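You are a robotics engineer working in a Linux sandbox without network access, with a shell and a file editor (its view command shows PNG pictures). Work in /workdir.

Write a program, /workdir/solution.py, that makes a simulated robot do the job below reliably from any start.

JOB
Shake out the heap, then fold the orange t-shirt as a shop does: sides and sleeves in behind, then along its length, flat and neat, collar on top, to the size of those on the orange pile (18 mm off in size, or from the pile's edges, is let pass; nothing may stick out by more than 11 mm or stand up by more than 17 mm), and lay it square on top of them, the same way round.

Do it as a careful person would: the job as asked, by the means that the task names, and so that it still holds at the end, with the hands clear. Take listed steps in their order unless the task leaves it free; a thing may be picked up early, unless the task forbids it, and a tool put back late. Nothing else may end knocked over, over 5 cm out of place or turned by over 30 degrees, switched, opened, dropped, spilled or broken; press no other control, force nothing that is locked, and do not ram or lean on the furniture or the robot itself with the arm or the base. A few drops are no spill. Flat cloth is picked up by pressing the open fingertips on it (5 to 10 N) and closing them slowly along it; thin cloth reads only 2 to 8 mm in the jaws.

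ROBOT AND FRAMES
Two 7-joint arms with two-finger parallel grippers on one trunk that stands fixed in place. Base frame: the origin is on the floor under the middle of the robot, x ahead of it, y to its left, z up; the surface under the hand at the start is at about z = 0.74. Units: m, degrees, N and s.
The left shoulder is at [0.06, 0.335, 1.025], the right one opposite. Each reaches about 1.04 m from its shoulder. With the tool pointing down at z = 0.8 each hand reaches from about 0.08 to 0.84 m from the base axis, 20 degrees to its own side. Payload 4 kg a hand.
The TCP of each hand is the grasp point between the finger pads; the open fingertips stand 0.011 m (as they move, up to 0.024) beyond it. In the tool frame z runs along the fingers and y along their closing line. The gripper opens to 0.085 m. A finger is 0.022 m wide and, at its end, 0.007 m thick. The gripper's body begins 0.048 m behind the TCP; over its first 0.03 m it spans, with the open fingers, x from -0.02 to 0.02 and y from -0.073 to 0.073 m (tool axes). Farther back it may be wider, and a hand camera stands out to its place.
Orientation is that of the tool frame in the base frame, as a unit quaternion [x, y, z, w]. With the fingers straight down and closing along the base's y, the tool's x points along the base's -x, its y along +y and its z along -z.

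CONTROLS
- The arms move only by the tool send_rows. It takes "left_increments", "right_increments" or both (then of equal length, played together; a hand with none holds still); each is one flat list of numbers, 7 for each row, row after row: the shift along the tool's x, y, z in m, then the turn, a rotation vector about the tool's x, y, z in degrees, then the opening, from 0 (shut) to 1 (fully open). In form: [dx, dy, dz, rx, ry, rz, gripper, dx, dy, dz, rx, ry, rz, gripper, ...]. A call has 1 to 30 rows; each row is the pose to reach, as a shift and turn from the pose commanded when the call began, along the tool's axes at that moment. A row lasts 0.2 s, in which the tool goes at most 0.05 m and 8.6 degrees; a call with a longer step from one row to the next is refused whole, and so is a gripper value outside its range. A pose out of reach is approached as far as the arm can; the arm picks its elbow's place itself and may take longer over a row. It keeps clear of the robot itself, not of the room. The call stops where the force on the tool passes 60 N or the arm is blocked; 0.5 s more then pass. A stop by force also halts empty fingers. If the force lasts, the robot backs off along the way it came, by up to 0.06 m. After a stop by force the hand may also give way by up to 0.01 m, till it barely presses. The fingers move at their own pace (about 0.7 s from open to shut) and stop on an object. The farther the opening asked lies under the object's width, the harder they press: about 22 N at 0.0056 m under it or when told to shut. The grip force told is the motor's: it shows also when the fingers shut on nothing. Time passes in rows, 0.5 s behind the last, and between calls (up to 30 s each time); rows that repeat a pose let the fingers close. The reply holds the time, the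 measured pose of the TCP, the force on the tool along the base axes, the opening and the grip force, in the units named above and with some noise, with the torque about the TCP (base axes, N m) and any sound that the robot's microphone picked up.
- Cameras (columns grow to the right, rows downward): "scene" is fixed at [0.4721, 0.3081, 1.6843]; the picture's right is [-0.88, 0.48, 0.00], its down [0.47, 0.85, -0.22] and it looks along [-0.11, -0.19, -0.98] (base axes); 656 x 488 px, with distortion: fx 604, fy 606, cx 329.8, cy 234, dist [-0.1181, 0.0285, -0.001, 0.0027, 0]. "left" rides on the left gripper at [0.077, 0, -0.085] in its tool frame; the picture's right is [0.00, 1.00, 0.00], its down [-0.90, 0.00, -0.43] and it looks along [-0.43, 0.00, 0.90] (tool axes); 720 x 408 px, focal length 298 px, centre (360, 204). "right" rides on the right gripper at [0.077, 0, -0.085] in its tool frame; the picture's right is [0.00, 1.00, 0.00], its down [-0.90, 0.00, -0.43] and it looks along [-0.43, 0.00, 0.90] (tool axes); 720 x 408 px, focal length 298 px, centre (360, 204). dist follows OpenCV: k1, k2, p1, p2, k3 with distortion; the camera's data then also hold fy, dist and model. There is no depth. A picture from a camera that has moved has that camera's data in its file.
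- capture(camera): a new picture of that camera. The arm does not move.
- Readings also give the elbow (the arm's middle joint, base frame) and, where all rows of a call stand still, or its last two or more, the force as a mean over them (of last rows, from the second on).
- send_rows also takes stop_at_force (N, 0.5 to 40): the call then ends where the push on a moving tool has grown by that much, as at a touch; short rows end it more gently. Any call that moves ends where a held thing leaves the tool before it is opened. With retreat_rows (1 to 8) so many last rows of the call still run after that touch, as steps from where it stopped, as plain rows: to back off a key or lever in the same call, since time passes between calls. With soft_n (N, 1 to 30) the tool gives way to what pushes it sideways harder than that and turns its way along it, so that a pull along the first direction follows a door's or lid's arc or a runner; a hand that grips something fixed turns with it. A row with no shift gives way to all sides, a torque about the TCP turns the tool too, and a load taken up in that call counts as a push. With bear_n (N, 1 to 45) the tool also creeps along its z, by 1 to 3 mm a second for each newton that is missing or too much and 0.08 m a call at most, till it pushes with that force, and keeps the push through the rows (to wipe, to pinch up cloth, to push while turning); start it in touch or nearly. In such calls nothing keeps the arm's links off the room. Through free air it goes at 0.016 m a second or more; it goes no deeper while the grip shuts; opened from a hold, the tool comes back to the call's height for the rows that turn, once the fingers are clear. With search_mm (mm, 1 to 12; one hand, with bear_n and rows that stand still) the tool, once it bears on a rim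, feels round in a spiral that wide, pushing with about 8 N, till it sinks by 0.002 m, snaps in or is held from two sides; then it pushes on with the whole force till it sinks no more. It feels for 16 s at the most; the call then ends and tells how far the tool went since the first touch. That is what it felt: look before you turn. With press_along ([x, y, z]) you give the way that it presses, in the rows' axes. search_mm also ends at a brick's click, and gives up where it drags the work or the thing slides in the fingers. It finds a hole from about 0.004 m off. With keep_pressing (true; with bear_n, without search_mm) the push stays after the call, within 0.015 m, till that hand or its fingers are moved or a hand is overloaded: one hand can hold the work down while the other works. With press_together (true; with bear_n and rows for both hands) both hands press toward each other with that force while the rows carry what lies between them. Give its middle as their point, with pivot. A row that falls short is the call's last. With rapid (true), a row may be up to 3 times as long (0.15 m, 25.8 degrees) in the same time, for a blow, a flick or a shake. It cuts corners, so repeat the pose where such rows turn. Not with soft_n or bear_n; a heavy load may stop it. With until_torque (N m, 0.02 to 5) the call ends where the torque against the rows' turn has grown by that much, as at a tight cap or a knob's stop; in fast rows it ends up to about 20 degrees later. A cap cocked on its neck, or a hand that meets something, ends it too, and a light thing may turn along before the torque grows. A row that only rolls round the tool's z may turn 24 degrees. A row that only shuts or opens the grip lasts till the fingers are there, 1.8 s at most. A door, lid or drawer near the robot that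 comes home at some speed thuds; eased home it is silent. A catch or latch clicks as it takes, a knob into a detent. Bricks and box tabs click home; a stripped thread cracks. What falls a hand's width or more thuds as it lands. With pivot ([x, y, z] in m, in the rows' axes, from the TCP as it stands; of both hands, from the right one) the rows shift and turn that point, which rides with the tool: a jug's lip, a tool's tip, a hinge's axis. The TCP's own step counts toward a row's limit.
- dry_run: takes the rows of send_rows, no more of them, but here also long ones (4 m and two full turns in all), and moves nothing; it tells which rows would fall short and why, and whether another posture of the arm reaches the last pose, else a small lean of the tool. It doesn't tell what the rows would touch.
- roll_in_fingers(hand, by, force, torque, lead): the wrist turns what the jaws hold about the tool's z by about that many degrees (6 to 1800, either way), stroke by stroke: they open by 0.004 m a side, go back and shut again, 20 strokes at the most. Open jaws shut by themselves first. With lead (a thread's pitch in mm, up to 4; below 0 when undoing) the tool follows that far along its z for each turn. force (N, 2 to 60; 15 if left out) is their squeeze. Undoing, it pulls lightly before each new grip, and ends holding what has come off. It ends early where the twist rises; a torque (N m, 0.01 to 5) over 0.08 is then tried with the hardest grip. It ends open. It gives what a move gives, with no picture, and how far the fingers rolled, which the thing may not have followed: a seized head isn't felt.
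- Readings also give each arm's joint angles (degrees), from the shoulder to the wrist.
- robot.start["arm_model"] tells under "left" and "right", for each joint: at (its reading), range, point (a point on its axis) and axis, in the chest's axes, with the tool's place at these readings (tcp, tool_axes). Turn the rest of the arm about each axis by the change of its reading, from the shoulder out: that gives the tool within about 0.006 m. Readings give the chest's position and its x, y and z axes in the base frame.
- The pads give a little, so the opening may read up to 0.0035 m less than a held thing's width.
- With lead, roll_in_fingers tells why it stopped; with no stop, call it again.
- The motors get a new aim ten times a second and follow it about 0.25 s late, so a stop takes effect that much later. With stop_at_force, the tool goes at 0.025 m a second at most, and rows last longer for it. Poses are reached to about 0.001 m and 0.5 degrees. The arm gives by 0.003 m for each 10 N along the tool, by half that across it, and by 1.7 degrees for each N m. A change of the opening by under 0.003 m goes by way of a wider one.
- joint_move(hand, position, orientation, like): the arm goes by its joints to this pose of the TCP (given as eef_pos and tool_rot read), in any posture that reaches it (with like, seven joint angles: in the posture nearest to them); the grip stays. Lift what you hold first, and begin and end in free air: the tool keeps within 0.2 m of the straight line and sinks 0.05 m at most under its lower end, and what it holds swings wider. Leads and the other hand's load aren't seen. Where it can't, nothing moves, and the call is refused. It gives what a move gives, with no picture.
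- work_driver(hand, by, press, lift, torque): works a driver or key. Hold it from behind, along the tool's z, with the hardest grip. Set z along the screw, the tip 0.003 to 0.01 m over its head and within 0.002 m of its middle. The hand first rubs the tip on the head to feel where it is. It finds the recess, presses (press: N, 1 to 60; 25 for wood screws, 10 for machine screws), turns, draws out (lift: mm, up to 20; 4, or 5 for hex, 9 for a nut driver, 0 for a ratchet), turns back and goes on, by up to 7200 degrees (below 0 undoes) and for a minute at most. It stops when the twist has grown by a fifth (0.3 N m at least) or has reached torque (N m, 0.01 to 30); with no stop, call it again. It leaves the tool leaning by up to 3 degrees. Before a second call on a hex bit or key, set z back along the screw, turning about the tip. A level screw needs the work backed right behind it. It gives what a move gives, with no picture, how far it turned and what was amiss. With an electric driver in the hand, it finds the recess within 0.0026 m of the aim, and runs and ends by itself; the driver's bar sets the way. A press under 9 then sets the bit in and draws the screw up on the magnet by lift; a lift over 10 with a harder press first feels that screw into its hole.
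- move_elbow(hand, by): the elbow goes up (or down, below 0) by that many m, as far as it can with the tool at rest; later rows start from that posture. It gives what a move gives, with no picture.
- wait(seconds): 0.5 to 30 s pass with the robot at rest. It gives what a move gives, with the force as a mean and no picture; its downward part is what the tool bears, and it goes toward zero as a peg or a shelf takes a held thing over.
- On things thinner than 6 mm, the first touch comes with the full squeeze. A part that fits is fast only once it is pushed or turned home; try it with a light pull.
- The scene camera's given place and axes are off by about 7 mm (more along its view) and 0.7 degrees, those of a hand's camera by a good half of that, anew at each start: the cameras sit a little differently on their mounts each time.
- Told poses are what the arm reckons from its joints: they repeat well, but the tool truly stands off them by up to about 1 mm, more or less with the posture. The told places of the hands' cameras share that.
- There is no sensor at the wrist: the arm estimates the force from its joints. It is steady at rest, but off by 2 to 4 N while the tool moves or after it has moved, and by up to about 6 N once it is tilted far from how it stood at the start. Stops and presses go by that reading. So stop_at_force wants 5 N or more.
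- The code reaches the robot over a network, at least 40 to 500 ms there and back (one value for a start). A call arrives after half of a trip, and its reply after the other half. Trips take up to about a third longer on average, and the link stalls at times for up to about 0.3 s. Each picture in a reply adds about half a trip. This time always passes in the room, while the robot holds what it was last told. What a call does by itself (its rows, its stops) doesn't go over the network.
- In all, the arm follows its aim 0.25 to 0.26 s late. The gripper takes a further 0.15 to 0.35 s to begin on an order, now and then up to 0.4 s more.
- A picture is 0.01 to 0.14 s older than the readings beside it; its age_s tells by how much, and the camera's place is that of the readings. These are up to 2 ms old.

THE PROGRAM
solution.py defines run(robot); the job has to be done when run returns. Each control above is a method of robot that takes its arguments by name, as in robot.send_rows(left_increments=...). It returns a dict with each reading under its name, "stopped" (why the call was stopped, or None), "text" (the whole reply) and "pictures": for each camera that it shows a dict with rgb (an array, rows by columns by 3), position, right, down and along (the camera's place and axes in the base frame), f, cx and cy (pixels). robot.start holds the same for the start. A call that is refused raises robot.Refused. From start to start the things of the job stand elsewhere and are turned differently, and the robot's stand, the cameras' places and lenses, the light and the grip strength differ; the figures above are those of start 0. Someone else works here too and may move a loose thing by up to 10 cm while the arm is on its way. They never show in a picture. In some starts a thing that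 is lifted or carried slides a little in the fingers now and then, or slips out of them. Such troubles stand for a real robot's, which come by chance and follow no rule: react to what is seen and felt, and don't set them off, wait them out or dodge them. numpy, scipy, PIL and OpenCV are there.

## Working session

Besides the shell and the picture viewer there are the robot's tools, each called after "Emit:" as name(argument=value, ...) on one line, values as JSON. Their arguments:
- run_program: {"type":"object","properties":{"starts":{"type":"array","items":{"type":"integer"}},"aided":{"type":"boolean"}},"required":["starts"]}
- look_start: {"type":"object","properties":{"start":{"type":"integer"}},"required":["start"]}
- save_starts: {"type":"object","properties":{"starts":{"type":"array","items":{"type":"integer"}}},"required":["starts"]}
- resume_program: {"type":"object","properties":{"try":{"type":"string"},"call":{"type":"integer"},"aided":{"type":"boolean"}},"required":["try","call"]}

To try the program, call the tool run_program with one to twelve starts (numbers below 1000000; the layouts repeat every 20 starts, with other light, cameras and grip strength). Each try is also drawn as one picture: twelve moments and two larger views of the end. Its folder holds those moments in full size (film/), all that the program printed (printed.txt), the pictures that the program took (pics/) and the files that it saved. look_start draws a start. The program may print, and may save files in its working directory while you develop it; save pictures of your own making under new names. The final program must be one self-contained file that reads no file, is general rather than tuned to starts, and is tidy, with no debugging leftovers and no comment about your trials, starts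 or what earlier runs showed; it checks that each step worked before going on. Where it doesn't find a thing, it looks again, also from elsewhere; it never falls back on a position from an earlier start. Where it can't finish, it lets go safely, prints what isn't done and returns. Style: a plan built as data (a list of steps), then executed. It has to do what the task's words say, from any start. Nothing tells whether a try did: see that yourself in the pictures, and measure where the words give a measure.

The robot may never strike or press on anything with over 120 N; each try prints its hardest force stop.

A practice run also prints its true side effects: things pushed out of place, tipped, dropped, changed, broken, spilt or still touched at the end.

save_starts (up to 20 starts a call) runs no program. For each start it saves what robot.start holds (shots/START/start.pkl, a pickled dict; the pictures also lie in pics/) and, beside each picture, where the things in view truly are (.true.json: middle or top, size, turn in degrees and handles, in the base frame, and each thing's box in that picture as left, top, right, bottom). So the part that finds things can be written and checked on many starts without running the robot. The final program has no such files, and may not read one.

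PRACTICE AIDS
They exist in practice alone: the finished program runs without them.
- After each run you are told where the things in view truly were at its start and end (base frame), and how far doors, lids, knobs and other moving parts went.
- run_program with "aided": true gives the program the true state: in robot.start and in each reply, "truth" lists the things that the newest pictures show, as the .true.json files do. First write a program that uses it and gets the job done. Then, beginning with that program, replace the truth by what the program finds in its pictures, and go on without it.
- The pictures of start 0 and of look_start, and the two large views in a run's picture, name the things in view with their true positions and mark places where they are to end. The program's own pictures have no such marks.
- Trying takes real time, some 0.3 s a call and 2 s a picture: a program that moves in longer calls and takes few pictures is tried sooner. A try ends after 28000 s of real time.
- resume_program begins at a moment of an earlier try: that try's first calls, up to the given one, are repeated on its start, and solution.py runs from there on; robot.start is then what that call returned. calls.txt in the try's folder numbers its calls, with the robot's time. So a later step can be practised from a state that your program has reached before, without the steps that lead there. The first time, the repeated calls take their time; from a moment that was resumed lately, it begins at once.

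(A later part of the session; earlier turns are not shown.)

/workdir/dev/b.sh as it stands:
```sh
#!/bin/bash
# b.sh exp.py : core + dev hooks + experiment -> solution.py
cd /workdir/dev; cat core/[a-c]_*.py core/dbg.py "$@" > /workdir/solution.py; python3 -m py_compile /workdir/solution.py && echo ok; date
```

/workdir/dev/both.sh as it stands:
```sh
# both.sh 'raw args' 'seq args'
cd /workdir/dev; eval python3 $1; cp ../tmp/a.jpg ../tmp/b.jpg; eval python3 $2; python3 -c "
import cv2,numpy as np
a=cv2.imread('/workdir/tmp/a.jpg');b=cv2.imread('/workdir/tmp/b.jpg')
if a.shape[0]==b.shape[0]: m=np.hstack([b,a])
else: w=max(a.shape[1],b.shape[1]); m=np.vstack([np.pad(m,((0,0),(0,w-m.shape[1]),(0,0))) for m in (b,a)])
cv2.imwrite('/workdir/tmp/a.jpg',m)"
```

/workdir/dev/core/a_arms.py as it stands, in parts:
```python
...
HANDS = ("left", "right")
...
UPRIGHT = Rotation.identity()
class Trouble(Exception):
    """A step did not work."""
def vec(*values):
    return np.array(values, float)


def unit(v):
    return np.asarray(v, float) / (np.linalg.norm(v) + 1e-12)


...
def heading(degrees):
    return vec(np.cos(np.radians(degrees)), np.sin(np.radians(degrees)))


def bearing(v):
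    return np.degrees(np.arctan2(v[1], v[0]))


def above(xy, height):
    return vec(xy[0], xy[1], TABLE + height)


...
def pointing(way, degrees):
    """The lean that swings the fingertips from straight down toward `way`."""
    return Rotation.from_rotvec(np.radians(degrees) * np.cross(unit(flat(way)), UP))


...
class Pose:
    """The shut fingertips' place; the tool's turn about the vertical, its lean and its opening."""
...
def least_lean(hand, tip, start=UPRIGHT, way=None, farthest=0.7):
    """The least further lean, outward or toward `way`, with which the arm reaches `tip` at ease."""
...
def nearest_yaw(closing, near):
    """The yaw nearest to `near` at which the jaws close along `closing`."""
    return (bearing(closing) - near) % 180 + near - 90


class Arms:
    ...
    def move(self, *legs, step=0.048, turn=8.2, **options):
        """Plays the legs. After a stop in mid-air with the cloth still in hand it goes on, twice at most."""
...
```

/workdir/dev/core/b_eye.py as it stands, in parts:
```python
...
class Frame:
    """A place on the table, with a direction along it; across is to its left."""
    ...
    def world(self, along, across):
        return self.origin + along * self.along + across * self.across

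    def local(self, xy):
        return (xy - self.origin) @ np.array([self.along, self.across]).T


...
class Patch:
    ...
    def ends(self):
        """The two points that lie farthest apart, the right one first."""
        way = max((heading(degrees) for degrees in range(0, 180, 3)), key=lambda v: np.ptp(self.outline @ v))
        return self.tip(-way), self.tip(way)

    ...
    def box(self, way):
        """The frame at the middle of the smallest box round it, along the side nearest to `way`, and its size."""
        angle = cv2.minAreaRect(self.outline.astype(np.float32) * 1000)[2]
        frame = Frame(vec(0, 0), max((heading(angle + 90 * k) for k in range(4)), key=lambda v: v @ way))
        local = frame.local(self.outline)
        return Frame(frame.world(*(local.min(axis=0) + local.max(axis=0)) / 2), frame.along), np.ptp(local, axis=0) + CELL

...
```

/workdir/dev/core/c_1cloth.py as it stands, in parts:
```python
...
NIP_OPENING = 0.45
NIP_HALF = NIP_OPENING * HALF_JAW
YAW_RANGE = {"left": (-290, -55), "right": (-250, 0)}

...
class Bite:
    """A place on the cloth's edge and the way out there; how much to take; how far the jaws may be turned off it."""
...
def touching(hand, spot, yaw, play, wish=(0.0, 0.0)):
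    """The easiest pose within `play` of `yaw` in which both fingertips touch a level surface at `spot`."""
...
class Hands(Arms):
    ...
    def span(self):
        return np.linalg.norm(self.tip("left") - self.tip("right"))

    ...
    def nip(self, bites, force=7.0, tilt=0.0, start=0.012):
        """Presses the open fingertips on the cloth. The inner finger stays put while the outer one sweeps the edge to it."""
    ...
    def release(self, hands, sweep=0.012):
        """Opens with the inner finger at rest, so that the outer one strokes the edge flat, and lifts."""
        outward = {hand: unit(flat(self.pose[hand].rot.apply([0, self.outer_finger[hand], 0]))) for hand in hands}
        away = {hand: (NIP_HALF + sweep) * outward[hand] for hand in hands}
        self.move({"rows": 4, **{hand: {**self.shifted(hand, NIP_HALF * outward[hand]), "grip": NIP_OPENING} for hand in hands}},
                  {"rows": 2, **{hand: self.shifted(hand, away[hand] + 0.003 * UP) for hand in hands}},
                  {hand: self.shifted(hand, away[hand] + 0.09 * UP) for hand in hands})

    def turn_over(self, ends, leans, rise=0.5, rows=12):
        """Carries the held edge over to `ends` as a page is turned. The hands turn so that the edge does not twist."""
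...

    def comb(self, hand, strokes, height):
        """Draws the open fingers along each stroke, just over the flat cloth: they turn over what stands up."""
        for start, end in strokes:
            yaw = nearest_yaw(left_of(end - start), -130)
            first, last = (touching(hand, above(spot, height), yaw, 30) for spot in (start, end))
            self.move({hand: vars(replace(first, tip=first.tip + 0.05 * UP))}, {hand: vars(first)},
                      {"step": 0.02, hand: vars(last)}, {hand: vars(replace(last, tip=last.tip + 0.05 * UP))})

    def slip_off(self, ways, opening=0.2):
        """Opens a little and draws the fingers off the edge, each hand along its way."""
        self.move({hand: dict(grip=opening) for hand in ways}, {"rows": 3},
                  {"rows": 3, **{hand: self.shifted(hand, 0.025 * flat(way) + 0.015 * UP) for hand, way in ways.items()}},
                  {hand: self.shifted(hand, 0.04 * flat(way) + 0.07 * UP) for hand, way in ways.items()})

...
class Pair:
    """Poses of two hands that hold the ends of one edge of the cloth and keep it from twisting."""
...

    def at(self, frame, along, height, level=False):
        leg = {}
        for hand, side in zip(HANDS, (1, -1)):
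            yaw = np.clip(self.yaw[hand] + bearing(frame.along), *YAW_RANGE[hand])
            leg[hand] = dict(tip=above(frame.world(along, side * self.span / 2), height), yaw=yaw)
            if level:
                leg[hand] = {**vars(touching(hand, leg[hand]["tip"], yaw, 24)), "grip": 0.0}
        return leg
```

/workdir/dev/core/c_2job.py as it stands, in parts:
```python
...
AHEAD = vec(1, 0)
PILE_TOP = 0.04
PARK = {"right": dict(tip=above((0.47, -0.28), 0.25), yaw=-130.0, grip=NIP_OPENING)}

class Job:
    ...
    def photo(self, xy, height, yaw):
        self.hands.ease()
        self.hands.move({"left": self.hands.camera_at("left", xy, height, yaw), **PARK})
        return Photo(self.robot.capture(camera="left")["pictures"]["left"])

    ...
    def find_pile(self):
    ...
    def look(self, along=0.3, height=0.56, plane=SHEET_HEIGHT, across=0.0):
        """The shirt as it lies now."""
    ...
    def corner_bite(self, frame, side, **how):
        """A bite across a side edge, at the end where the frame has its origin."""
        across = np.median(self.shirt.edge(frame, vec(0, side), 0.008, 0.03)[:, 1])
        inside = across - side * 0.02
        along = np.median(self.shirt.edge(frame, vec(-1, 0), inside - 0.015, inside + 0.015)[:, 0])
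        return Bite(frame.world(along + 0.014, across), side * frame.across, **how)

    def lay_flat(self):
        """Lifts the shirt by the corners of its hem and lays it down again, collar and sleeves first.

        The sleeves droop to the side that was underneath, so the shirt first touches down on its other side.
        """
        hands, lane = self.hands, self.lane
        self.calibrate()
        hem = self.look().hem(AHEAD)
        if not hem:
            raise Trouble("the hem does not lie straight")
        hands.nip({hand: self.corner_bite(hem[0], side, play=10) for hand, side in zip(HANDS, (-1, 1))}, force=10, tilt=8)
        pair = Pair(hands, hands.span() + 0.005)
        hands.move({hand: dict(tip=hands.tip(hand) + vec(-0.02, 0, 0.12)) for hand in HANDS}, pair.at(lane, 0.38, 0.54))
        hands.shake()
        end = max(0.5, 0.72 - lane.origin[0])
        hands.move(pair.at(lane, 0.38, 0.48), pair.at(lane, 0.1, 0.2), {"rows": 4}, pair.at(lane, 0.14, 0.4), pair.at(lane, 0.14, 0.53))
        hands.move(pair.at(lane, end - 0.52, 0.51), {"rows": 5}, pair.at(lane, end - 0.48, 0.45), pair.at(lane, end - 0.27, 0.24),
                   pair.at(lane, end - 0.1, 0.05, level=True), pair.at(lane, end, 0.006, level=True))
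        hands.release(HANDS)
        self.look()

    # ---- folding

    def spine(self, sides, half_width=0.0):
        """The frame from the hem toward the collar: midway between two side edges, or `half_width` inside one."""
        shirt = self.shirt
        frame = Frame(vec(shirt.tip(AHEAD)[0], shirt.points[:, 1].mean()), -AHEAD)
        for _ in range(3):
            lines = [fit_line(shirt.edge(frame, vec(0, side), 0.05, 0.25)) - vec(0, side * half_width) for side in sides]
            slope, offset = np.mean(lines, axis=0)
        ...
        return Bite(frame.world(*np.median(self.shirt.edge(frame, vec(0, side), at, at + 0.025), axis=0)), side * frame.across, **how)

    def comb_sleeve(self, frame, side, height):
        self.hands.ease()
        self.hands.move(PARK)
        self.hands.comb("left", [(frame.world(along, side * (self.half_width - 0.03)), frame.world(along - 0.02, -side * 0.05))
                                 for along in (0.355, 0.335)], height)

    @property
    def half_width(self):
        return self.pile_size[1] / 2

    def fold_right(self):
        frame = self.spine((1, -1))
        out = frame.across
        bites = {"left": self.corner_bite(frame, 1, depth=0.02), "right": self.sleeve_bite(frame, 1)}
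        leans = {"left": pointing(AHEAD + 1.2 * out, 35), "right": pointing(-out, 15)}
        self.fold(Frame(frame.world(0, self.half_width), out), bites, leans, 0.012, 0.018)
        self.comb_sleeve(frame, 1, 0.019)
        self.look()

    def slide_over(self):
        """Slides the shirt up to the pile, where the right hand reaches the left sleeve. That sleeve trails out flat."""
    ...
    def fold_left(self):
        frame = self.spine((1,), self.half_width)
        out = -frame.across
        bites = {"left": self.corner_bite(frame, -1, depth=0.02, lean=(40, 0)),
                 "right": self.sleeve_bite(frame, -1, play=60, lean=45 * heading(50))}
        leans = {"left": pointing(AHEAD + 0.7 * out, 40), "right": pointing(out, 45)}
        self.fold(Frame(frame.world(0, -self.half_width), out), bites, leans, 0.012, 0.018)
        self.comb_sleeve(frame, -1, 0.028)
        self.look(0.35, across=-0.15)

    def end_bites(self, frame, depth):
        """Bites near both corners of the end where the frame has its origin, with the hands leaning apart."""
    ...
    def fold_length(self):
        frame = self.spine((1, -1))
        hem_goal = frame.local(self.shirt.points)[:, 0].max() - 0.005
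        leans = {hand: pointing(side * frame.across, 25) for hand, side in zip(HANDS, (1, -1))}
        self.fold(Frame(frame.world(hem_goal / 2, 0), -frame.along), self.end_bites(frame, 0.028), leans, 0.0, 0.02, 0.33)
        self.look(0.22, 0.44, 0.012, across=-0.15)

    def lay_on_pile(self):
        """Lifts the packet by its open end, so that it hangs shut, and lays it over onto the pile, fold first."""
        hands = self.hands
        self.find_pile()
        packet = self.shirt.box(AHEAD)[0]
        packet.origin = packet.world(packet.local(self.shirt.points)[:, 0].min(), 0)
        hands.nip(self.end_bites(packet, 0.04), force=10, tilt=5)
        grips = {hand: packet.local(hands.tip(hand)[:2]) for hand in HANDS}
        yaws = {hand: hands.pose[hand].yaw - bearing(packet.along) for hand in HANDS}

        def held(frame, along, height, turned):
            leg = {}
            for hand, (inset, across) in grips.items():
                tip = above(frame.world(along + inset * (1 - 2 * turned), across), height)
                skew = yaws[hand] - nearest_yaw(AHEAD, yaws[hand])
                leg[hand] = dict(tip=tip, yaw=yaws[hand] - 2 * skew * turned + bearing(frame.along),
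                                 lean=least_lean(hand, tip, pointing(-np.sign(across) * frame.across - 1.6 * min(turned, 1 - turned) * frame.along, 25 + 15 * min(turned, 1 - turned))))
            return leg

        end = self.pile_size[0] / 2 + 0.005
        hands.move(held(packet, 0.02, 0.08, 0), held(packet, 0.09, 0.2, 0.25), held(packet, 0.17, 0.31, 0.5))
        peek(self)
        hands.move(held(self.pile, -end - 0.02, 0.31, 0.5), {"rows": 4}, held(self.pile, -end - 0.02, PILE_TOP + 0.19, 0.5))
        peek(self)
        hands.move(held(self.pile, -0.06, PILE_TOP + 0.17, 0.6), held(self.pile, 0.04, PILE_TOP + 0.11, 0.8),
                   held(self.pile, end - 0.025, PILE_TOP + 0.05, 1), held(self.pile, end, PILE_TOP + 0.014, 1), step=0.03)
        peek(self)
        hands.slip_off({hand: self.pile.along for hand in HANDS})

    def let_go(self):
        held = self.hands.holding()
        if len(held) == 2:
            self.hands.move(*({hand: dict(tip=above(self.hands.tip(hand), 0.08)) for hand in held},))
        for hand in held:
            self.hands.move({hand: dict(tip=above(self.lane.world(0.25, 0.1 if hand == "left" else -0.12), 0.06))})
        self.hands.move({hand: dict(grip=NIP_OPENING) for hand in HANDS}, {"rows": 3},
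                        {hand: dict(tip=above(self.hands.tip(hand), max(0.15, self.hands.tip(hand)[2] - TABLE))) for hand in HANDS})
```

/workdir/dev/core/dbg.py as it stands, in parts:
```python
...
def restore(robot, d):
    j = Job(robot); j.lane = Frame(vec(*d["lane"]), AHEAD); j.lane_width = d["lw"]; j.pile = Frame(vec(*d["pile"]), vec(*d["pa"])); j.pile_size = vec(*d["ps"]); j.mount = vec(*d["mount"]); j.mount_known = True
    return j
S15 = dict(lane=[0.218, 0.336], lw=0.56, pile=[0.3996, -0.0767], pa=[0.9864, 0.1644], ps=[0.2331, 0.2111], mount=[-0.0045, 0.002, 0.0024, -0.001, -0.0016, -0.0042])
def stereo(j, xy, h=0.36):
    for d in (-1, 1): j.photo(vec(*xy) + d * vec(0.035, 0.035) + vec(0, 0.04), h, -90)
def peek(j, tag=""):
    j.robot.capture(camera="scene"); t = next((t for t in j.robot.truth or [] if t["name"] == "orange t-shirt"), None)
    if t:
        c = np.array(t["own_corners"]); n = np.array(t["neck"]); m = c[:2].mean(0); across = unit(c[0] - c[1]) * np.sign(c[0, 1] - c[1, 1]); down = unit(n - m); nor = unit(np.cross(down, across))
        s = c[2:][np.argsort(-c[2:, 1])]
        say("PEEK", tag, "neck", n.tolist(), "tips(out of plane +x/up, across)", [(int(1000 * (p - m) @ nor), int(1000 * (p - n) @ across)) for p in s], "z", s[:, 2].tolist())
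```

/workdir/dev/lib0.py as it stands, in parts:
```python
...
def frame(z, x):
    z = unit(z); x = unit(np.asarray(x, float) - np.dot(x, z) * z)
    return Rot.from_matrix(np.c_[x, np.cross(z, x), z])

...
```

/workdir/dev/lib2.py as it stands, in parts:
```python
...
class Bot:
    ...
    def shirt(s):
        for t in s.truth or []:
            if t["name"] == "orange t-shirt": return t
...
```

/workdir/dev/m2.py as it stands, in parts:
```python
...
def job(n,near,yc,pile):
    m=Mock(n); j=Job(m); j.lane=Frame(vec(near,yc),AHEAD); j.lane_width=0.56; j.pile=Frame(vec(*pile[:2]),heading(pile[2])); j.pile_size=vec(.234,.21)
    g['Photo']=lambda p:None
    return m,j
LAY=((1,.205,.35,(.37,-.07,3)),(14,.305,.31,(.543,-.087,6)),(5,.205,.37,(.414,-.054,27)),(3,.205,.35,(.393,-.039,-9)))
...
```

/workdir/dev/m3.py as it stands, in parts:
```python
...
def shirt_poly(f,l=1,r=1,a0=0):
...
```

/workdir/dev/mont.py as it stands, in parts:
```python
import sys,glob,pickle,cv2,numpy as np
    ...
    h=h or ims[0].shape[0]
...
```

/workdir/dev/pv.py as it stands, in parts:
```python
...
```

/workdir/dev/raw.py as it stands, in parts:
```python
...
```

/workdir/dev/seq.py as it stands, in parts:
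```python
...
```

Emit:
resume_program(try="017_start15", call=46, aided=true)

```text
start 15: the program ran to its end; ended at 142 s after 22 calls; force stops 0; side effects: none; picture: runs/038_start15/film.png
truly, at the start (base frame, m): orange t-shirt middle [0.436, 0.308, 0.776], its own corners (two of the hem, then the upper outer ends) [[0.509, 0.304, 0.743], [0.424, 0.287, 0.76], [0.42, 0.409, 0.741], [0.49, 0.231, 0.741]], the middle of its top edge [0.343, 0.356, 0.742], 17% lying open; folded orange t-shirt middle [0.394, -0.072, 0.771], turned -79.0 degrees; folded orange t-shirt middle [0.405, -0.059, 0.75], turned -82.0 degrees; pink wiping cloth middle [0.575, 0.759, 0.766], its own corners [[0.61, 0.67, 0.754], [0.599, 0.741, 0.745], [0.541, 0.881, 0.786], [0.613, 0.7, 0.777]], 24% lying open
truly, at the end (base frame, m): orange t-shirt middle [0.491, 0.333, 0.744], its own corners (two of the hem, then the upper outer ends) [[0.751, 0.486, 0.742], [0.747, 0.182, 0.742], [0.376, 0.075, 0.747], [0.362, 0.573, 0.751]], the middle of its top edge [0.276, 0.332, 0.742], 94% lying open; shirt tub middle [0.612, -0.364, 0.775], turned 1.0 degrees; folded orange t-shirt middle [0.394, -0.072, 0.771], turned -79.0 degrees; folded orange t-shirt middle [0.405, -0.059, 0.75], turned -82.0 degrees
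```

```bash
cd /workdir/dev; cut -c1-200 ../runs/038_start15/log.txt | grep -v '^  ' | grep -v 'stereo\|cap\|look'; sh both.sh "raw.py 038 15 peek -c 4 -H 330 -b 130,600,100,488" "seq.py 038 15 look -c 3 -H 330 -b 0.18,0.8,0.04,0.64"
```

```text
#6 r14 t114 edge_lay/nip/come_down L[0.564, 0.521, 0.774] w38.0 F2 R[0.605, 0.202, 0.775] w38.4 F1 
#7 r27 t117 edge_lay/nip L[0.568, 0.502, 0.766] w3.0 F8 R[0.609, 0.225, 0.767] w3.4 F8 
#8 r55 t123 edge_lay L[0.148, 0.474, 1.201] w3.0 F2 R[0.148, 0.194, 1.199] w3.0 F2 
PEEK hang neck [0.161, 0.343, 0.741] tips(out of plane +x/up, across) [(-49, 190), (-14, -166)] z [0.822, 0.802]
#10 r63 t125 edge_lay L[0.153, 0.476, 0.981] w3.0 F0 R[0.153, 0.196, 0.982] w3.0 F3 
PEEK low neck [0.175, 0.341, 0.674] tips(out of plane +x/up, across) [(-67, 123), (1, -154)] z [0.645, 0.741]
#12 r72 t127 edge_lay L[0.383, 0.476, 0.863] w3.0 F2 R[0.383, 0.196, 0.861] w3.0 F3 
PEEK edge neck [0.172, 0.326, 0.658] tips(out of plane +x/up, across) [(-23, 135), (-65, -137)] z [0.641, 0.741]
#14 r83 t129 edge_lay L[0.487, 0.475, 0.832] w3.0 F2 R[0.487, 0.198, 0.832] w3.0 F2 
PEEK edge2 neck [0.19, 0.342, 0.567] tips(out of plane +x/up, across) [(-57, 204), (-40, -203)] z [0.641, 0.634]
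#16 r96 t132 edge_lay L[0.739, 0.474, 0.769] w3.0 F1 R[0.73, 0.196, 0.768] w3.0 F1 
#17 r104 t135 edge_lay/release L[0.741, 0.506, 0.859] w38.0 F1 R[0.732, 0.165, 0.858] w38.0 F2 
```

View /workdir/tmp/a.jpg

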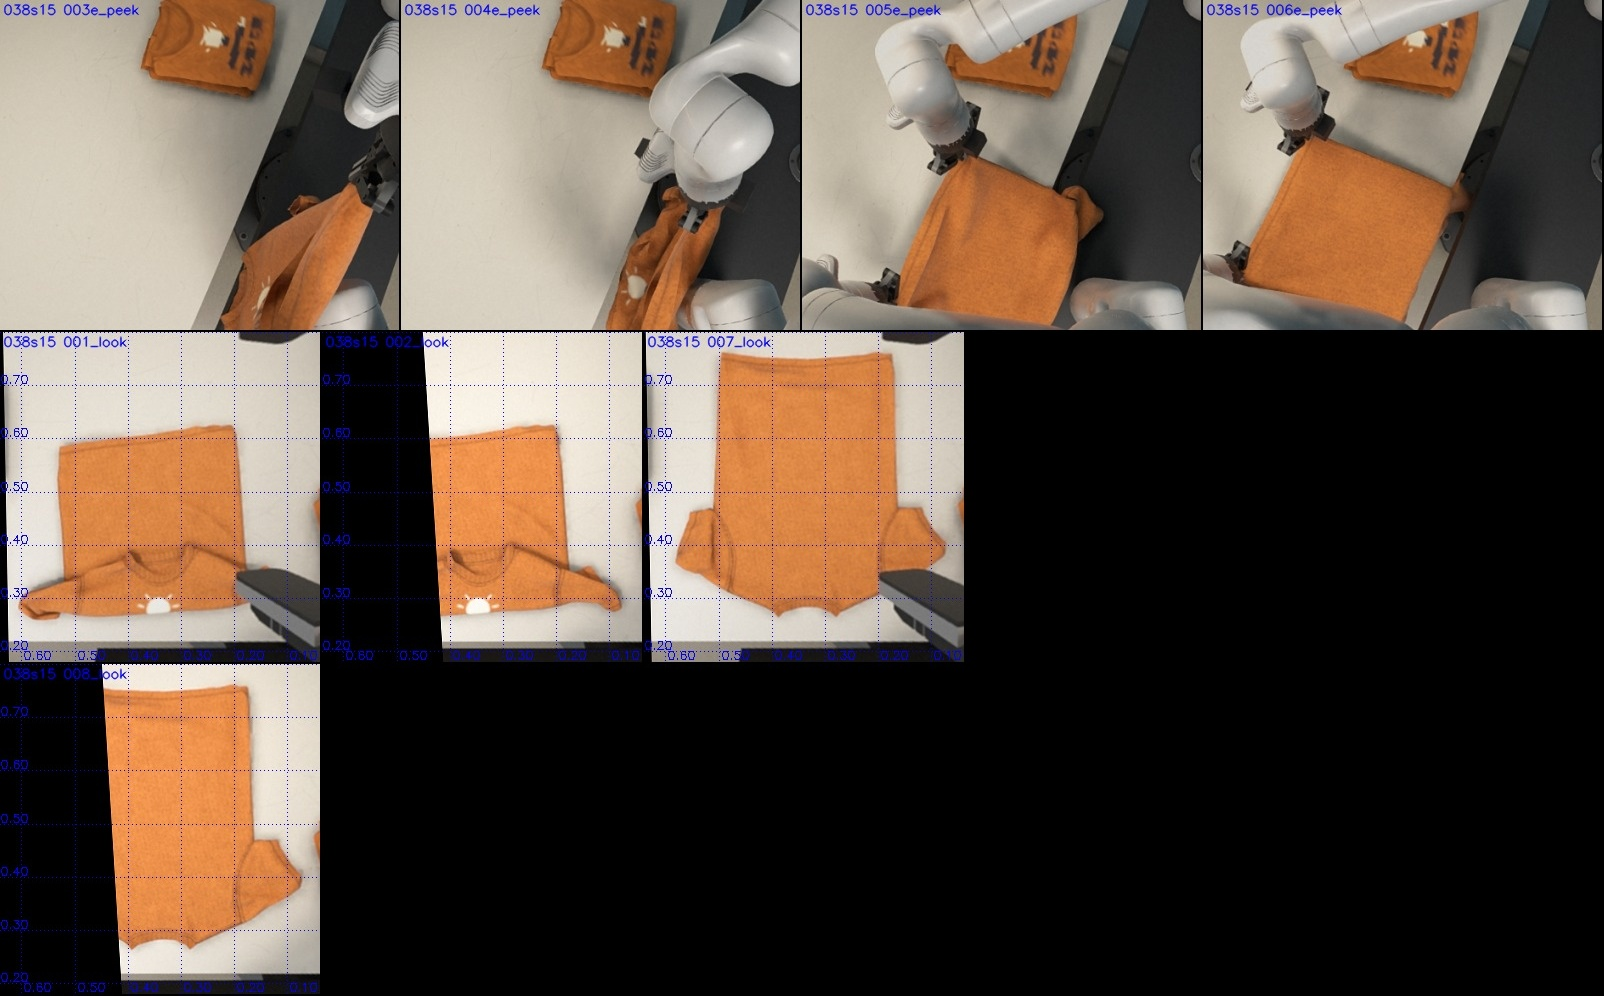

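```bash
cd /workdir/dev
python3 - <<'E'
p='core/c_1cloth.py'; s=open(p).read()
a=s.index('    def comb(self'); b=s.index('    def slip_off')
s=s[:a]+s[b:]
s=s.replace('''    def at(self, frame, along, height, level=False):''','''    def at(self, frame, along, height, lean=UPRIGHT, level=False):''').replace('''            leg[hand] = dict(tip=above(frame.world(along, side * self.span / 2), height), yaw=yaw)
            if level:
                leg[hand] = {**vars(touching(hand, leg[hand]["tip"], yaw, 24)), "grip": 0.0}
''','''            tip = above(frame.world(along, side * self.span / 2), height)
            pose = touching(hand, tip, yaw, 24) if level else Pose(tip, yaw, least_lean(hand, tip, lean), 0.0)
            leg[hand] = {**vars(pose), "grip": 0.0}
''')
open(p,'w').write(s)
p='core/c_2job.py'; s=open(p).read()
a=s.index('    def comb_sleeve'); b=s.index('    @property')
s=s[:a]+s[b:]
s=s.replace("        self.comb_sleeve(frame, 1, 0.019)\n","").replace("        self.comb_sleeve(frame, -1, 0.028)\n","")
a=s.index('    def lay_flat'); b=s.index('    # ---- folding')
s=s[:a]+'''    def lay_flat(self):
        """Hangs the shirt by its hem in front of the table and draws it up over the edge, which spreads the sleeves."""
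        hands, lane = self.hands, self.lane
        hem = self.shirt.hem(AHEAD)
        if not hem:
            raise Trouble("the hem does not lie straight")
        hands.nip({hand: self.corner_bite(hem[0], side, play=10) for hand, side in zip(HANDS, (-1, 1))}, force=10, tilt=8)
        pair, back = Pair(hands, hands.span() + 0.005), pointing(-AHEAD, 15)
        hands.move({hand: dict(tip=hands.tip(hand) + vec(-0.08, 0, 0.1)) for hand in HANDS},
                   pair.at(lane, 0.2, 0.33), pair.at(lane, 0.1, 0.53), pair.at(lane, -0.04, 0.53), {"rows": 5})
        end = max(0.53, 0.75 - lane.origin[0])
        hands.move(pair.at(lane, -0.08, 0.46), pair.at(lane, -0.08, 0.22, back), pair.at(lane, 0.05, 0.18, back),
                   pair.at(lane, 0.16, 0.1), pair.at(lane, 0.27, 0.07),
                   pair.at(lane, end - 0.1, 0.04, level=True), pair.at(lane, end, 0.006, level=True))
        hands.release(HANDS)
        self.look()

'''+s[b:]
a=s.index('    def lay_on_pile'); b=s.index('    def let_go')
s=s[:a]+'''    def lay_on_pile(self):
        """Lifts the packet by its fold and turns it over onto the pile, drawing it up over the pile's collar end."""
        hands = self.hands
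        self.find_pile()
        packet, pile = self.shirt.box(-AHEAD)[0], Frame(self.pile.origin, -self.pile.along)
        packet.origin = packet.world(packet.local(self.shirt.points)[:, 0].min(), 0)
        hands.nip(self.end_bites(packet, 0.028), force=10, tilt=8)
        grips = {hand: packet.local(hands.tip(hand)[:2]) for hand in HANDS}
        yaws = {hand: hands.pose[hand].yaw - bearing(-packet.along) for hand in HANDS}

        def held(frame, along, height, turned):
            leg = {}
            for hand, (inset, across) in grips.items():
                tip = above(frame.world(along + inset * (1 - 2 * turned), across), height)
                skew = yaws[hand] - nearest_yaw(AHEAD, yaws[hand])
                leg[hand] = dict(tip=tip, yaw=yaws[hand] - 2 * skew * turned + bearing(-frame.along),
                                 lean=least_lean(hand, tip, pointing(-across * frame.across, 35 if hand == "left" else 15)))
            return leg

        end = self.pile_size[0] / 2 + 0.005
        hands.move(held(packet, 0.02, 0.08, 0), held(packet, 0.09, 0.2, 0.25), held(packet, 0.15, 0.31, 0.5))
        peek(self)
        hands.move(held(pile, -end - 0.02, 0.31, 0.5), {"rows": 4}, held(pile, -end - 0.02, PILE_TOP + 0.2, 0.5))
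        peek(self)
        hands.move(held(pile, -0.06, PILE_TOP + 0.17, 0.6), held(pile, 0.04, PILE_TOP + 0.11, 0.8),
                   held(pile, end - 0.025, PILE_TOP + 0.05, 1), held(pile, end, PILE_TOP + 0.018, 1), step=0.03)
        peek(self)
        hands.slip_off({hand: pile.along for hand in HANDS})

'''+s[b:]
s=s.replace('PARK = {"right": dict(tip=above((0.47, -0.28), 0.25), yaw=-130.0, grip=NIP_OPENING)}','PARK = {"right": dict(tip=above((0.47, -0.26), 0.25), yaw=-130.0, grip=NIP_OPENING)}')
open(p,'w').write(s)
E
cat > x3.py <<'E'
def main(robot):
    j = restore(robot, S15); j.look(); j.fold_right(); stereo(j, (0.5, 0.36), 0.45); j.slide_over(); j.fold_left(); stereo(j, (0.55, 0.2), 0.45); j.fold_length(); stereo(j, (0.42, 0.2), 0.4)
    j.lay_on_pile(); stereo(j, j.pile.origin, 0.4)
E
sh b.sh x3.py; python3 m3.py 2>&1 | cut -c1-220 | head -44; tail -3 ../runs/038_start15/calls.txt
```

```text
ok
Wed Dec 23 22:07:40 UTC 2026
-- (1, 0.205, 0.35, (0.37, -0.07, 3))
call 28 ['slip_off:516', 'lay_on_pile:804'] {'left j3': (8, -71.054)}
call 29 ['photo:568'] {'left j5': (13, -165.878)}
9 104.2
-- (14, 0.305, 0.31, (0.543, -0.087, 6))
6 99.7
-- (5, 0.205, 0.37, (0.414, -0.054, 27))
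call 1 ['photo:568'] {'left j2': (1, -1.416), 'left j3': (14, -70.24), 'left j6': (15, 114.834)}
call 29 ['photo:568'] {'left j3': (15, -88.182)}
8 103.5
-- (3, 0.205, 0.35, (0.393, -0.039, -9))
8 102.89999999999999
66 139.7 s capture
67 141.9 s send_rows
68 142.0 s capture
```

Emit:
resume_program(try="038_start15", call=68, aided=true)

```text
start 15: the program ran to its end; ended at 275 s after 64 calls; force stops 0; side effects: none; picture: runs/039_start15/film.png
truly, at the start (base frame, m): orange t-shirt middle [0.436, 0.308, 0.776], its own corners (two of the hem, then the upper outer ends) [[0.509, 0.304, 0.743], [0.424, 0.287, 0.76], [0.42, 0.409, 0.741], [0.49, 0.231, 0.741]], the middle of its top edge [0.343, 0.356, 0.742], 17% lying open; folded orange t-shirt middle [0.394, -0.072, 0.771], turned -79.0 degrees; folded orange t-shirt middle [0.405, -0.059, 0.75], turned -82.0 degrees; pink wiping cloth middle [0.575, 0.759, 0.766], its own corners [[0.61, 0.67, 0.754], [0.599, 0.741, 0.745], [0.541, 0.881, 0.786], [0.613, 0.7, 0.777]], 24% lying open
truly, at the end (base frame, m): orange t-shirt middle [0.392, -0.066, 0.795], its own corners (two of the hem, then the upper outer ends) [[0.485, 0.031, 0.793], [0.516, -0.153, 0.782], [0.412, -0.017, 0.803], [0.427, -0.044, 0.788]], the middle of its top edge [0.507, -0.047, 0.786], 28% lying open; folded orange t-shirt middle [0.394, -0.072, 0.771], turned -79.0 degrees; folded orange t-shirt middle [0.405, -0.059, 0.75], turned -82.0 degrees; shirt tub middle [0.612, -0.364, 0.775], turned 1.0 degrees
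```

```bash
cd /workdir/dev; cut -c1-200 ../runs/039_start15/log.txt | grep -v '^  ' | grep -v 'stereo\|cap\|look\|ease\|come_down'; sh both.sh "hm.py 039 15 -b 0.24,0.82,0.04,0.6 -c 4 -H 400" "hm.py 039 15 -b 0.22,0.56,-0.24,0.1 -c 2 -l 1 -z 0.04 -H 400"
```

```text
#6 r130 t153 fold_right/fold/nip L[0.742, 0.188, 0.766] w2.7 F11 R[0.392, 0.101, 0.766] w3.4 F9 
#7 r151 t157 fold_right/fold/turn_over L[0.734, 0.263, 0.772] w2.7 F2 R[0.39, 0.337, 0.776] w3.4 F3 
#8 r163 t160 fold_right/fold/slip_off L[0.734, 0.304, 0.842] w16.7 F2 R[0.39, 0.377, 0.844] w17.5 F2 
#17 r189 t177 slide_over/slide L[0.683, 0.242, 0.769] w25.5 F6 R[0.35, 0.268, 0.769] w25.1 F7 
#18 r200 t180 slide_over/slide L[0.734, 0.113, 0.769] w25.8 F5 R[0.401, 0.118, 0.769] w25.1 F7 
#19 r205 t181 slide_over/slide L[0.734, 0.112, 0.825] w25.5 F2 R[0.401, 0.116, 0.826] w25.1 F2 
#26 r235 t198 fold_left/fold/nip L[0.769, 0.349, 0.766] w2.7 F7 R[0.461, 0.413, 0.766] w3.4 F7 
#27 r265 t204 fold_left/fold/turn_over L[0.767, 0.25, 0.772] w2.7 F2 R[0.464, 0.176, 0.772] w3.0 F4 
#28 r281 t206 fold_left/fold/slip_off L[0.767, 0.21, 0.841] w16.7 F3 R[0.463, 0.135, 0.842] w17.1 F2 
#38 r309 t224 fold_length/fold/nip L[0.763, 0.267, 0.768] w4.2 F9 R[0.781, 0.119, 0.766] w3.4 F7 
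#39 r342 t228 fold_length/fold/turn_over L[0.338, 0.255, 0.776] w4.2 F4 R[0.323, 0.11, 0.777] w3.0 F2 
#40 r379 t236 fold_length/fold/slip_off L[0.298, 0.254, 0.846] w16.7 F3 R[0.283, 0.11, 0.848] w17.1 F2 
#48 r387 t247 lay_on_pile/find_pile L[0.345, -0.017, 1.078] w85.1 F2 R[0.47, -0.259, 1.012] w38.8 F2 
#51 r418 t254 lay_on_pile/nip L[0.524, 0.265, 0.771] w6.5 F12 R[0.522, 0.108, 0.772] w6.5 F9 
#52 r442 t257 lay_on_pile L[0.396, 0.266, 1.066] w5.3 F2 R[0.398, 0.111, 1.066] w5.7 F3 
PEEK  neck [0.407, 0.183, 0.826] tips(out of plane +x/up, across) [(92, 55), (95, 23)] z [0.92, 0.919]
#54 r472 t260 lay_on_pile L[0.519, 0.034, 0.998] w5.3 F2 R[0.547, -0.118, 1.002] w5.7 F2 
PEEK  neck [0.554, -0.048, 0.76] tips(out of plane +x/up, across) [(93, 41), (67, 2)] z [0.851, 0.835]
#56 r501 t264 lay_on_pile L[0.289, -0.009, 0.819] w5.3 F4 R[0.319, -0.161, 0.82] w6.1 F3 
PEEK  neck [0.506, -0.047, 0.786] tips(out of plane +x/up, across) [(-14, 47), (-23, 16)] z [0.804, 0.788]
#58 r525 t268 lay_on_pile/slip_off L[0.25, -0.016, 0.888] w17.1 F2 R[0.279, -0.168, 0.891] w16.7 F2 
039_start15 cap_004 h pct 10/50/90/99 [ 1.  5. 15. 24.]
039_start15 cap_009 h pct 10/50/90/99 [-2.  6. 16. 35.]
039_start15 cap_012 h pct 10/50/90/99 [15. 27. 35. 40.]
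039_start15 cap_018 h pct 10/50/90/99 [46. 57. 64. 64.]
039_start15 cap_018 h pct 10/50/90/99 [13. 20. 27. 32.]
```

View /workdir/tmp/a.jpg

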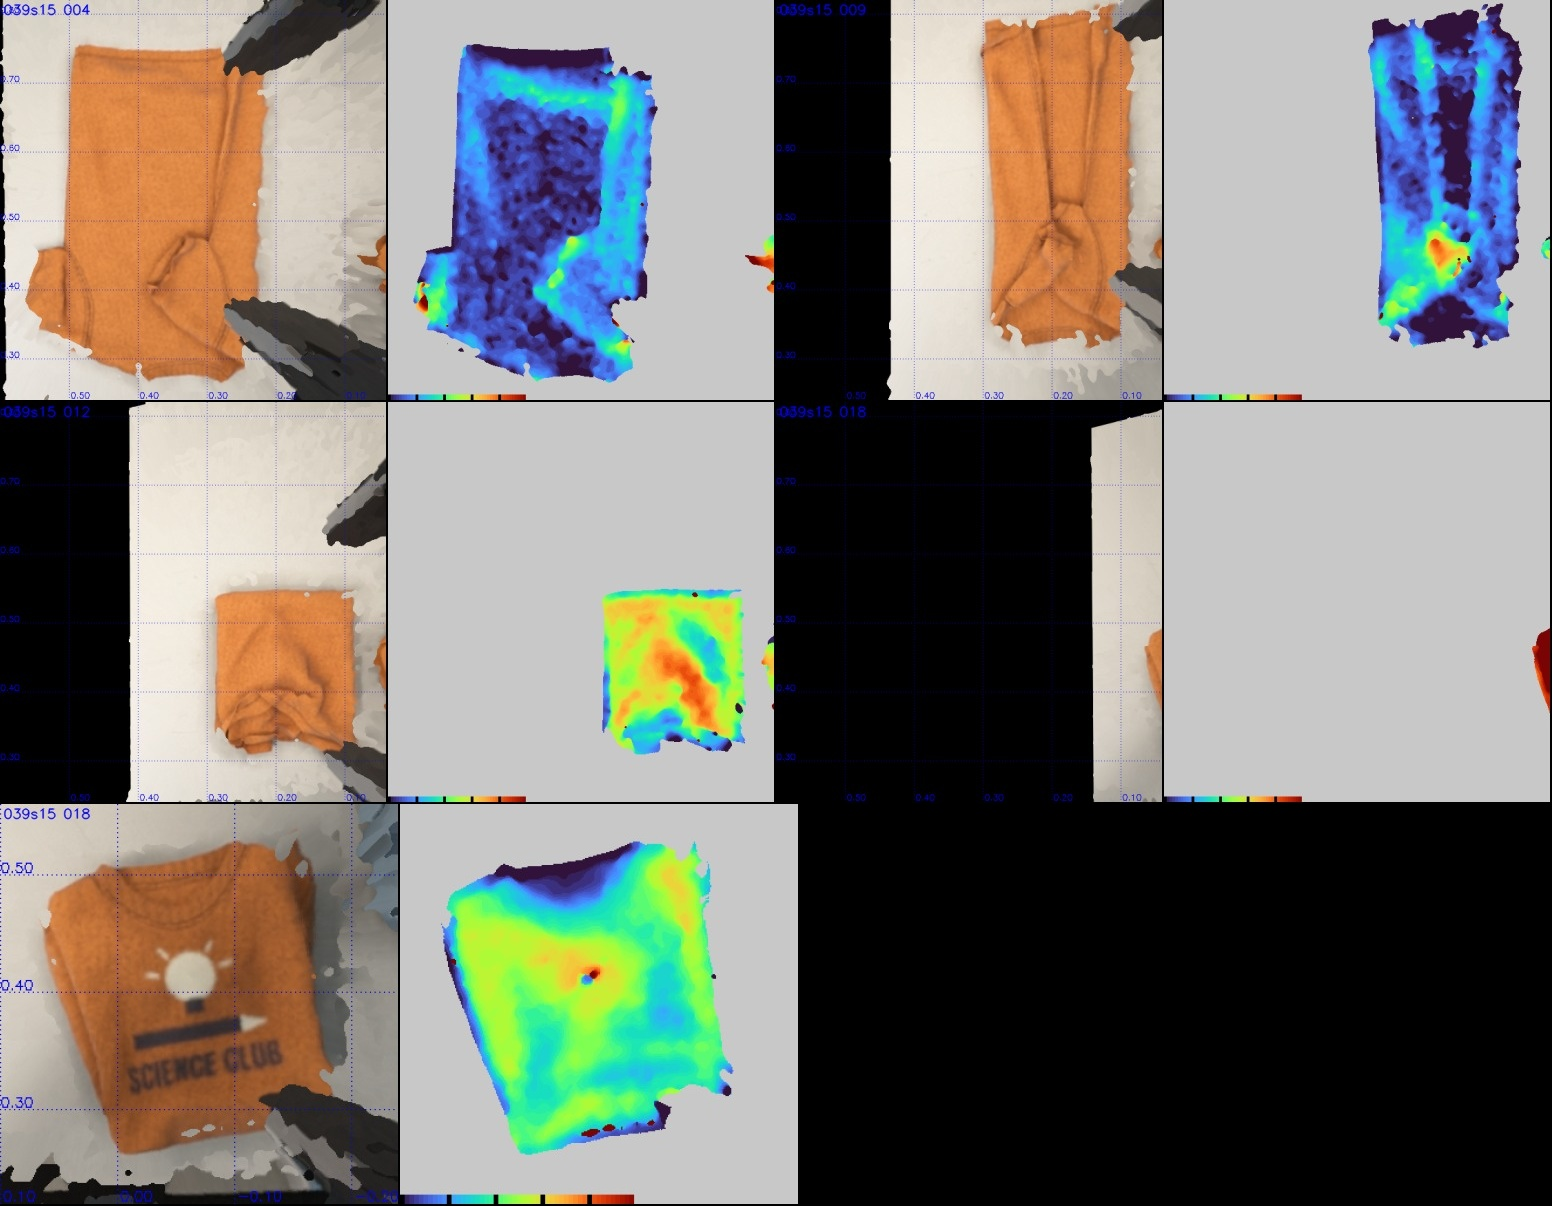

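```bash
cd /workdir/dev; ls ../runs/039_start15/film; python3 - <<'E'
import cv2,numpy as np,sys
sys.path.insert(0,'/workdir/dev')
m=cv2.imread('/workdir/runs/039_start15/film.png'); print(m.shape)
h,w=m.shape[:2]; cv2.imwrite('/workdir/tmp/b.jpg',m[int(h*0.55):])
E
sh both.sh "raw.py 039 15 peek -c 3 -H 330 -b 200,600,0,400" "raw.py 039 15 stereo -l 2 -c 2 -H 330"; cp ../tmp/a.jpg ../tmp/c.jpg; python3 - <<'E'
import cv2,numpy as np
m=cv2.imread('/workdir/runs/039_start15/film.png'); h,w=m.shape[:2]; a=m[int(h*0.55):]; b=cv2.imread('/workdir/tmp/c.jpg')
a=cv2.resize(a,(1200,int(a.shape[0]*1200/a.shape[1]))); b=cv2.resize(b,(2000,int(b.shape[0]*2000/b.shape[1]))) if b.shape[1]>2000 else b
W=max(a.shape[1],b.shape[1]); cv2.imwrite('/workdir/tmp/a.jpg',np.vstack([np.pad(x,((0,0),(0,W-x.shape[1]),(0,0))) for x in (a,b)]))
E
```

```text
00_100s.png
01_113s.png
02_123s.png
03_140s.png
04_160s.png
05_180s.png
06_189s.png
07_214s.png
08_241s.png
09_257s.png
10_260s.png
11_275s.png
(1000, 1280, 3)
```

View /workdir/tmp/a.jpg

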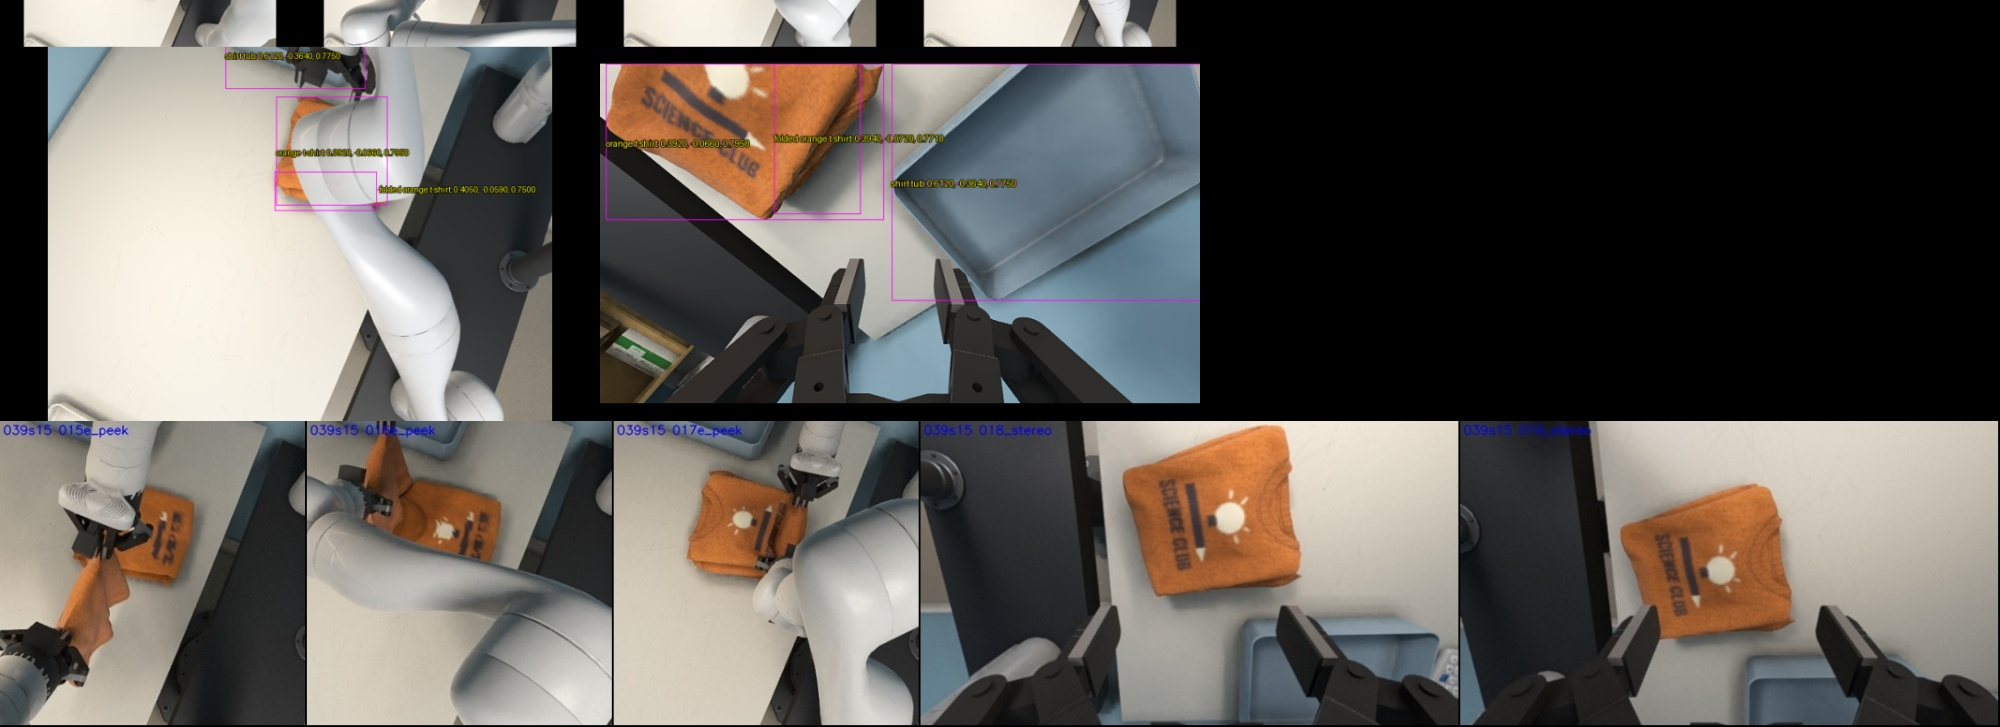

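```bash
cd /workdir/dev; grep -n "stereo" ../runs/039_start15/log.txt | cut -c1-60 | sed -n '5,8p'; sed -i 's/"left": (-290, -55)/"left": (-290, -40)/' core/c_1cloth.py
cat > x9.py <<'E'
def corner_bites(j, frame, depth, turn=40):
    bites = {}
    for hand, side in zip(HANDS, (1, -1)):
        s = side * np.sign(frame.along[0]); out = heading(bearing(-frame.along) - s * turn)
        near = j.shirt.outline[j.shirt.outline @ out > (j.shirt.outline @ out).max() - 0.008]
        bites[hand] = Bite(near.mean(axis=0) + 0.004 * out, out, depth, 15, (10 * -np.sign(frame.along[0]), -20 * side), -90)
    return bites
def length(j, flip):
    hands = j.hands; frame = j.spine((1, -1)); top = frame.local(j.shirt.points)[:, 0].max(); mid = frame.world((top - 0.005) / 2, 0)
    leans = {hand: pointing(side * frame.across, 25) for hand, side in zip(HANDS, (1, -1))}
    f = Frame(frame.world(top, 0), -frame.along) if flip else frame
    hands.nip(corner_bites(j, f, 0.034, 50 if flip else 40), force=9, tilt=5)
    crease = Frame(mid, -f.along); ends = {}
    for hand in HANDS:
        out, across = crease.local(hands.tip(hand)[:2]); ends[hand] = above(crease.world(-out, across * 1.05), 0.02)
    hands.turn_over(ends, leans, 0.33)
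    hands.slip_off({hand: unit(-crease.along + 0.5 * np.sign(crease.local(hands.tip(hand)[:2])[1]) * crease.across) for hand in HANDS})
    j.look(0.4 if flip else 0.22, 0.44, 0.012, across=-0.15)
def carry_open(self):
        hands = self.hands
        packet = self.shirt.box(AHEAD)[0]
        packet.origin = packet.world(packet.local(self.shirt.points)[:, 0].min(), 0)
        hands.nip({h: Bite(packet.world(0, s * 0.064), -packet.along, 0.036, 20, (0, -30 * s), -90) for h, s in zip(HANDS, (1, -1))}, force=10, tilt=8)
        grips = {hand: packet.local(hands.tip(hand)[:2]) for hand in HANDS}
        yaws = {hand: hands.pose[hand].yaw - bearing(packet.along) for hand in HANDS}
        def held(frame, along, height, turned):
            leg = {}
            for hand, (inset, across) in grips.items():
                tip = above(frame.world(along + inset * (1 - 2 * turned), across), height)
                skew = yaws[hand] - nearest_yaw(AHEAD, yaws[hand])
                leg[hand] = dict(tip=tip, yaw=yaws[hand] - 2 * skew * turned + bearing(frame.along),
                                 lean=least_lean(hand, tip, pointing(-np.sign(across) * frame.across - 1.6 * min(turned, 1 - turned) * frame.along, 30 + 15 * min(turned, 1 - turned))))
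            return leg
        end = self.pile_size[0] / 2 + 0.005
        hands.move(held(packet, 0.02, 0.08, 0), held(packet, 0.09, 0.2, 0.25), held(packet, 0.17, 0.31, 0.5))
        peek(self)
        hands.move(held(self.pile, -end - 0.02, 0.31, 0.5), {"rows": 4}, held(self.pile, -end - 0.02, PILE_TOP + 0.19, 0.5))
        hands.move(held(self.pile, -0.06, PILE_TOP + 0.17, 0.6), held(self.pile, 0.04, PILE_TOP + 0.11, 0.8),
                   held(self.pile, end - 0.025, PILE_TOP + 0.05, 1), held(self.pile, end, PILE_TOP + 0.016, 1), step=0.03)
        hands.slip_off({hand: self.pile.along for hand in HANDS})
def main(robot):
    j = restore(robot, S15); j.look(0.35, across=-0.15); length(j, FLIP); stereo(j, (0.66 if FLIP else 0.42, 0.2), 0.4)
    if not FLIP: carry_open(j); stereo(j, j.pile.origin, 0.4)
FLIP = False
E
cat > m6.py <<'E'
exec(open("/workdir/dev/m3.py").read().split("\nif __name__")[0])
for flip in (False,True):
    L=LAY[0]; m,j=job(*L); W=j.lane.world; f2=Frame(vec(.79,.19),heading(180)); st=iter([(f2,0,0),(f2,0,0,.25)])
    def look(a=.3,h=.56,p=0,across=0): j.photo(W(a,.06+across),h,-90); j.shirt=shirt_poly(*next(st)); return j.shirt
    j.look=look; look(); length(j,flip); print('ok')
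    if not flip: carry_open(j)
E
sh b.sh x9.py; python3 m6.py 2>&1 | cut -c1-200
```

```text
33:#33 r288 t216 stereo L[0.515, 0.152, 1.09] w85.1 F0 R[0.4
34:#34 cap 9 left stereo open 0.52 top 0.787
35:#35 r289 t217 stereo L[0.586, 0.221, 1.088] w85.1 F1 R[0.
36:#36 cap 10 left stereo open 0.52 top 0.787
ok
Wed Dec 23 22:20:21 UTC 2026
ok
call 7 ['come_down:459', 'nip:468', 'carry_open:878'] {'left j4': (11, 143.33)}
call 8 ['nip:471', 'carry_open:878'] {'left j4': (4, 142.598)}
call 5 ['slip_off:516', 'length:872'] {'left j4': (8, 11.009), 'left err': (8, 0.009)}
ok
```

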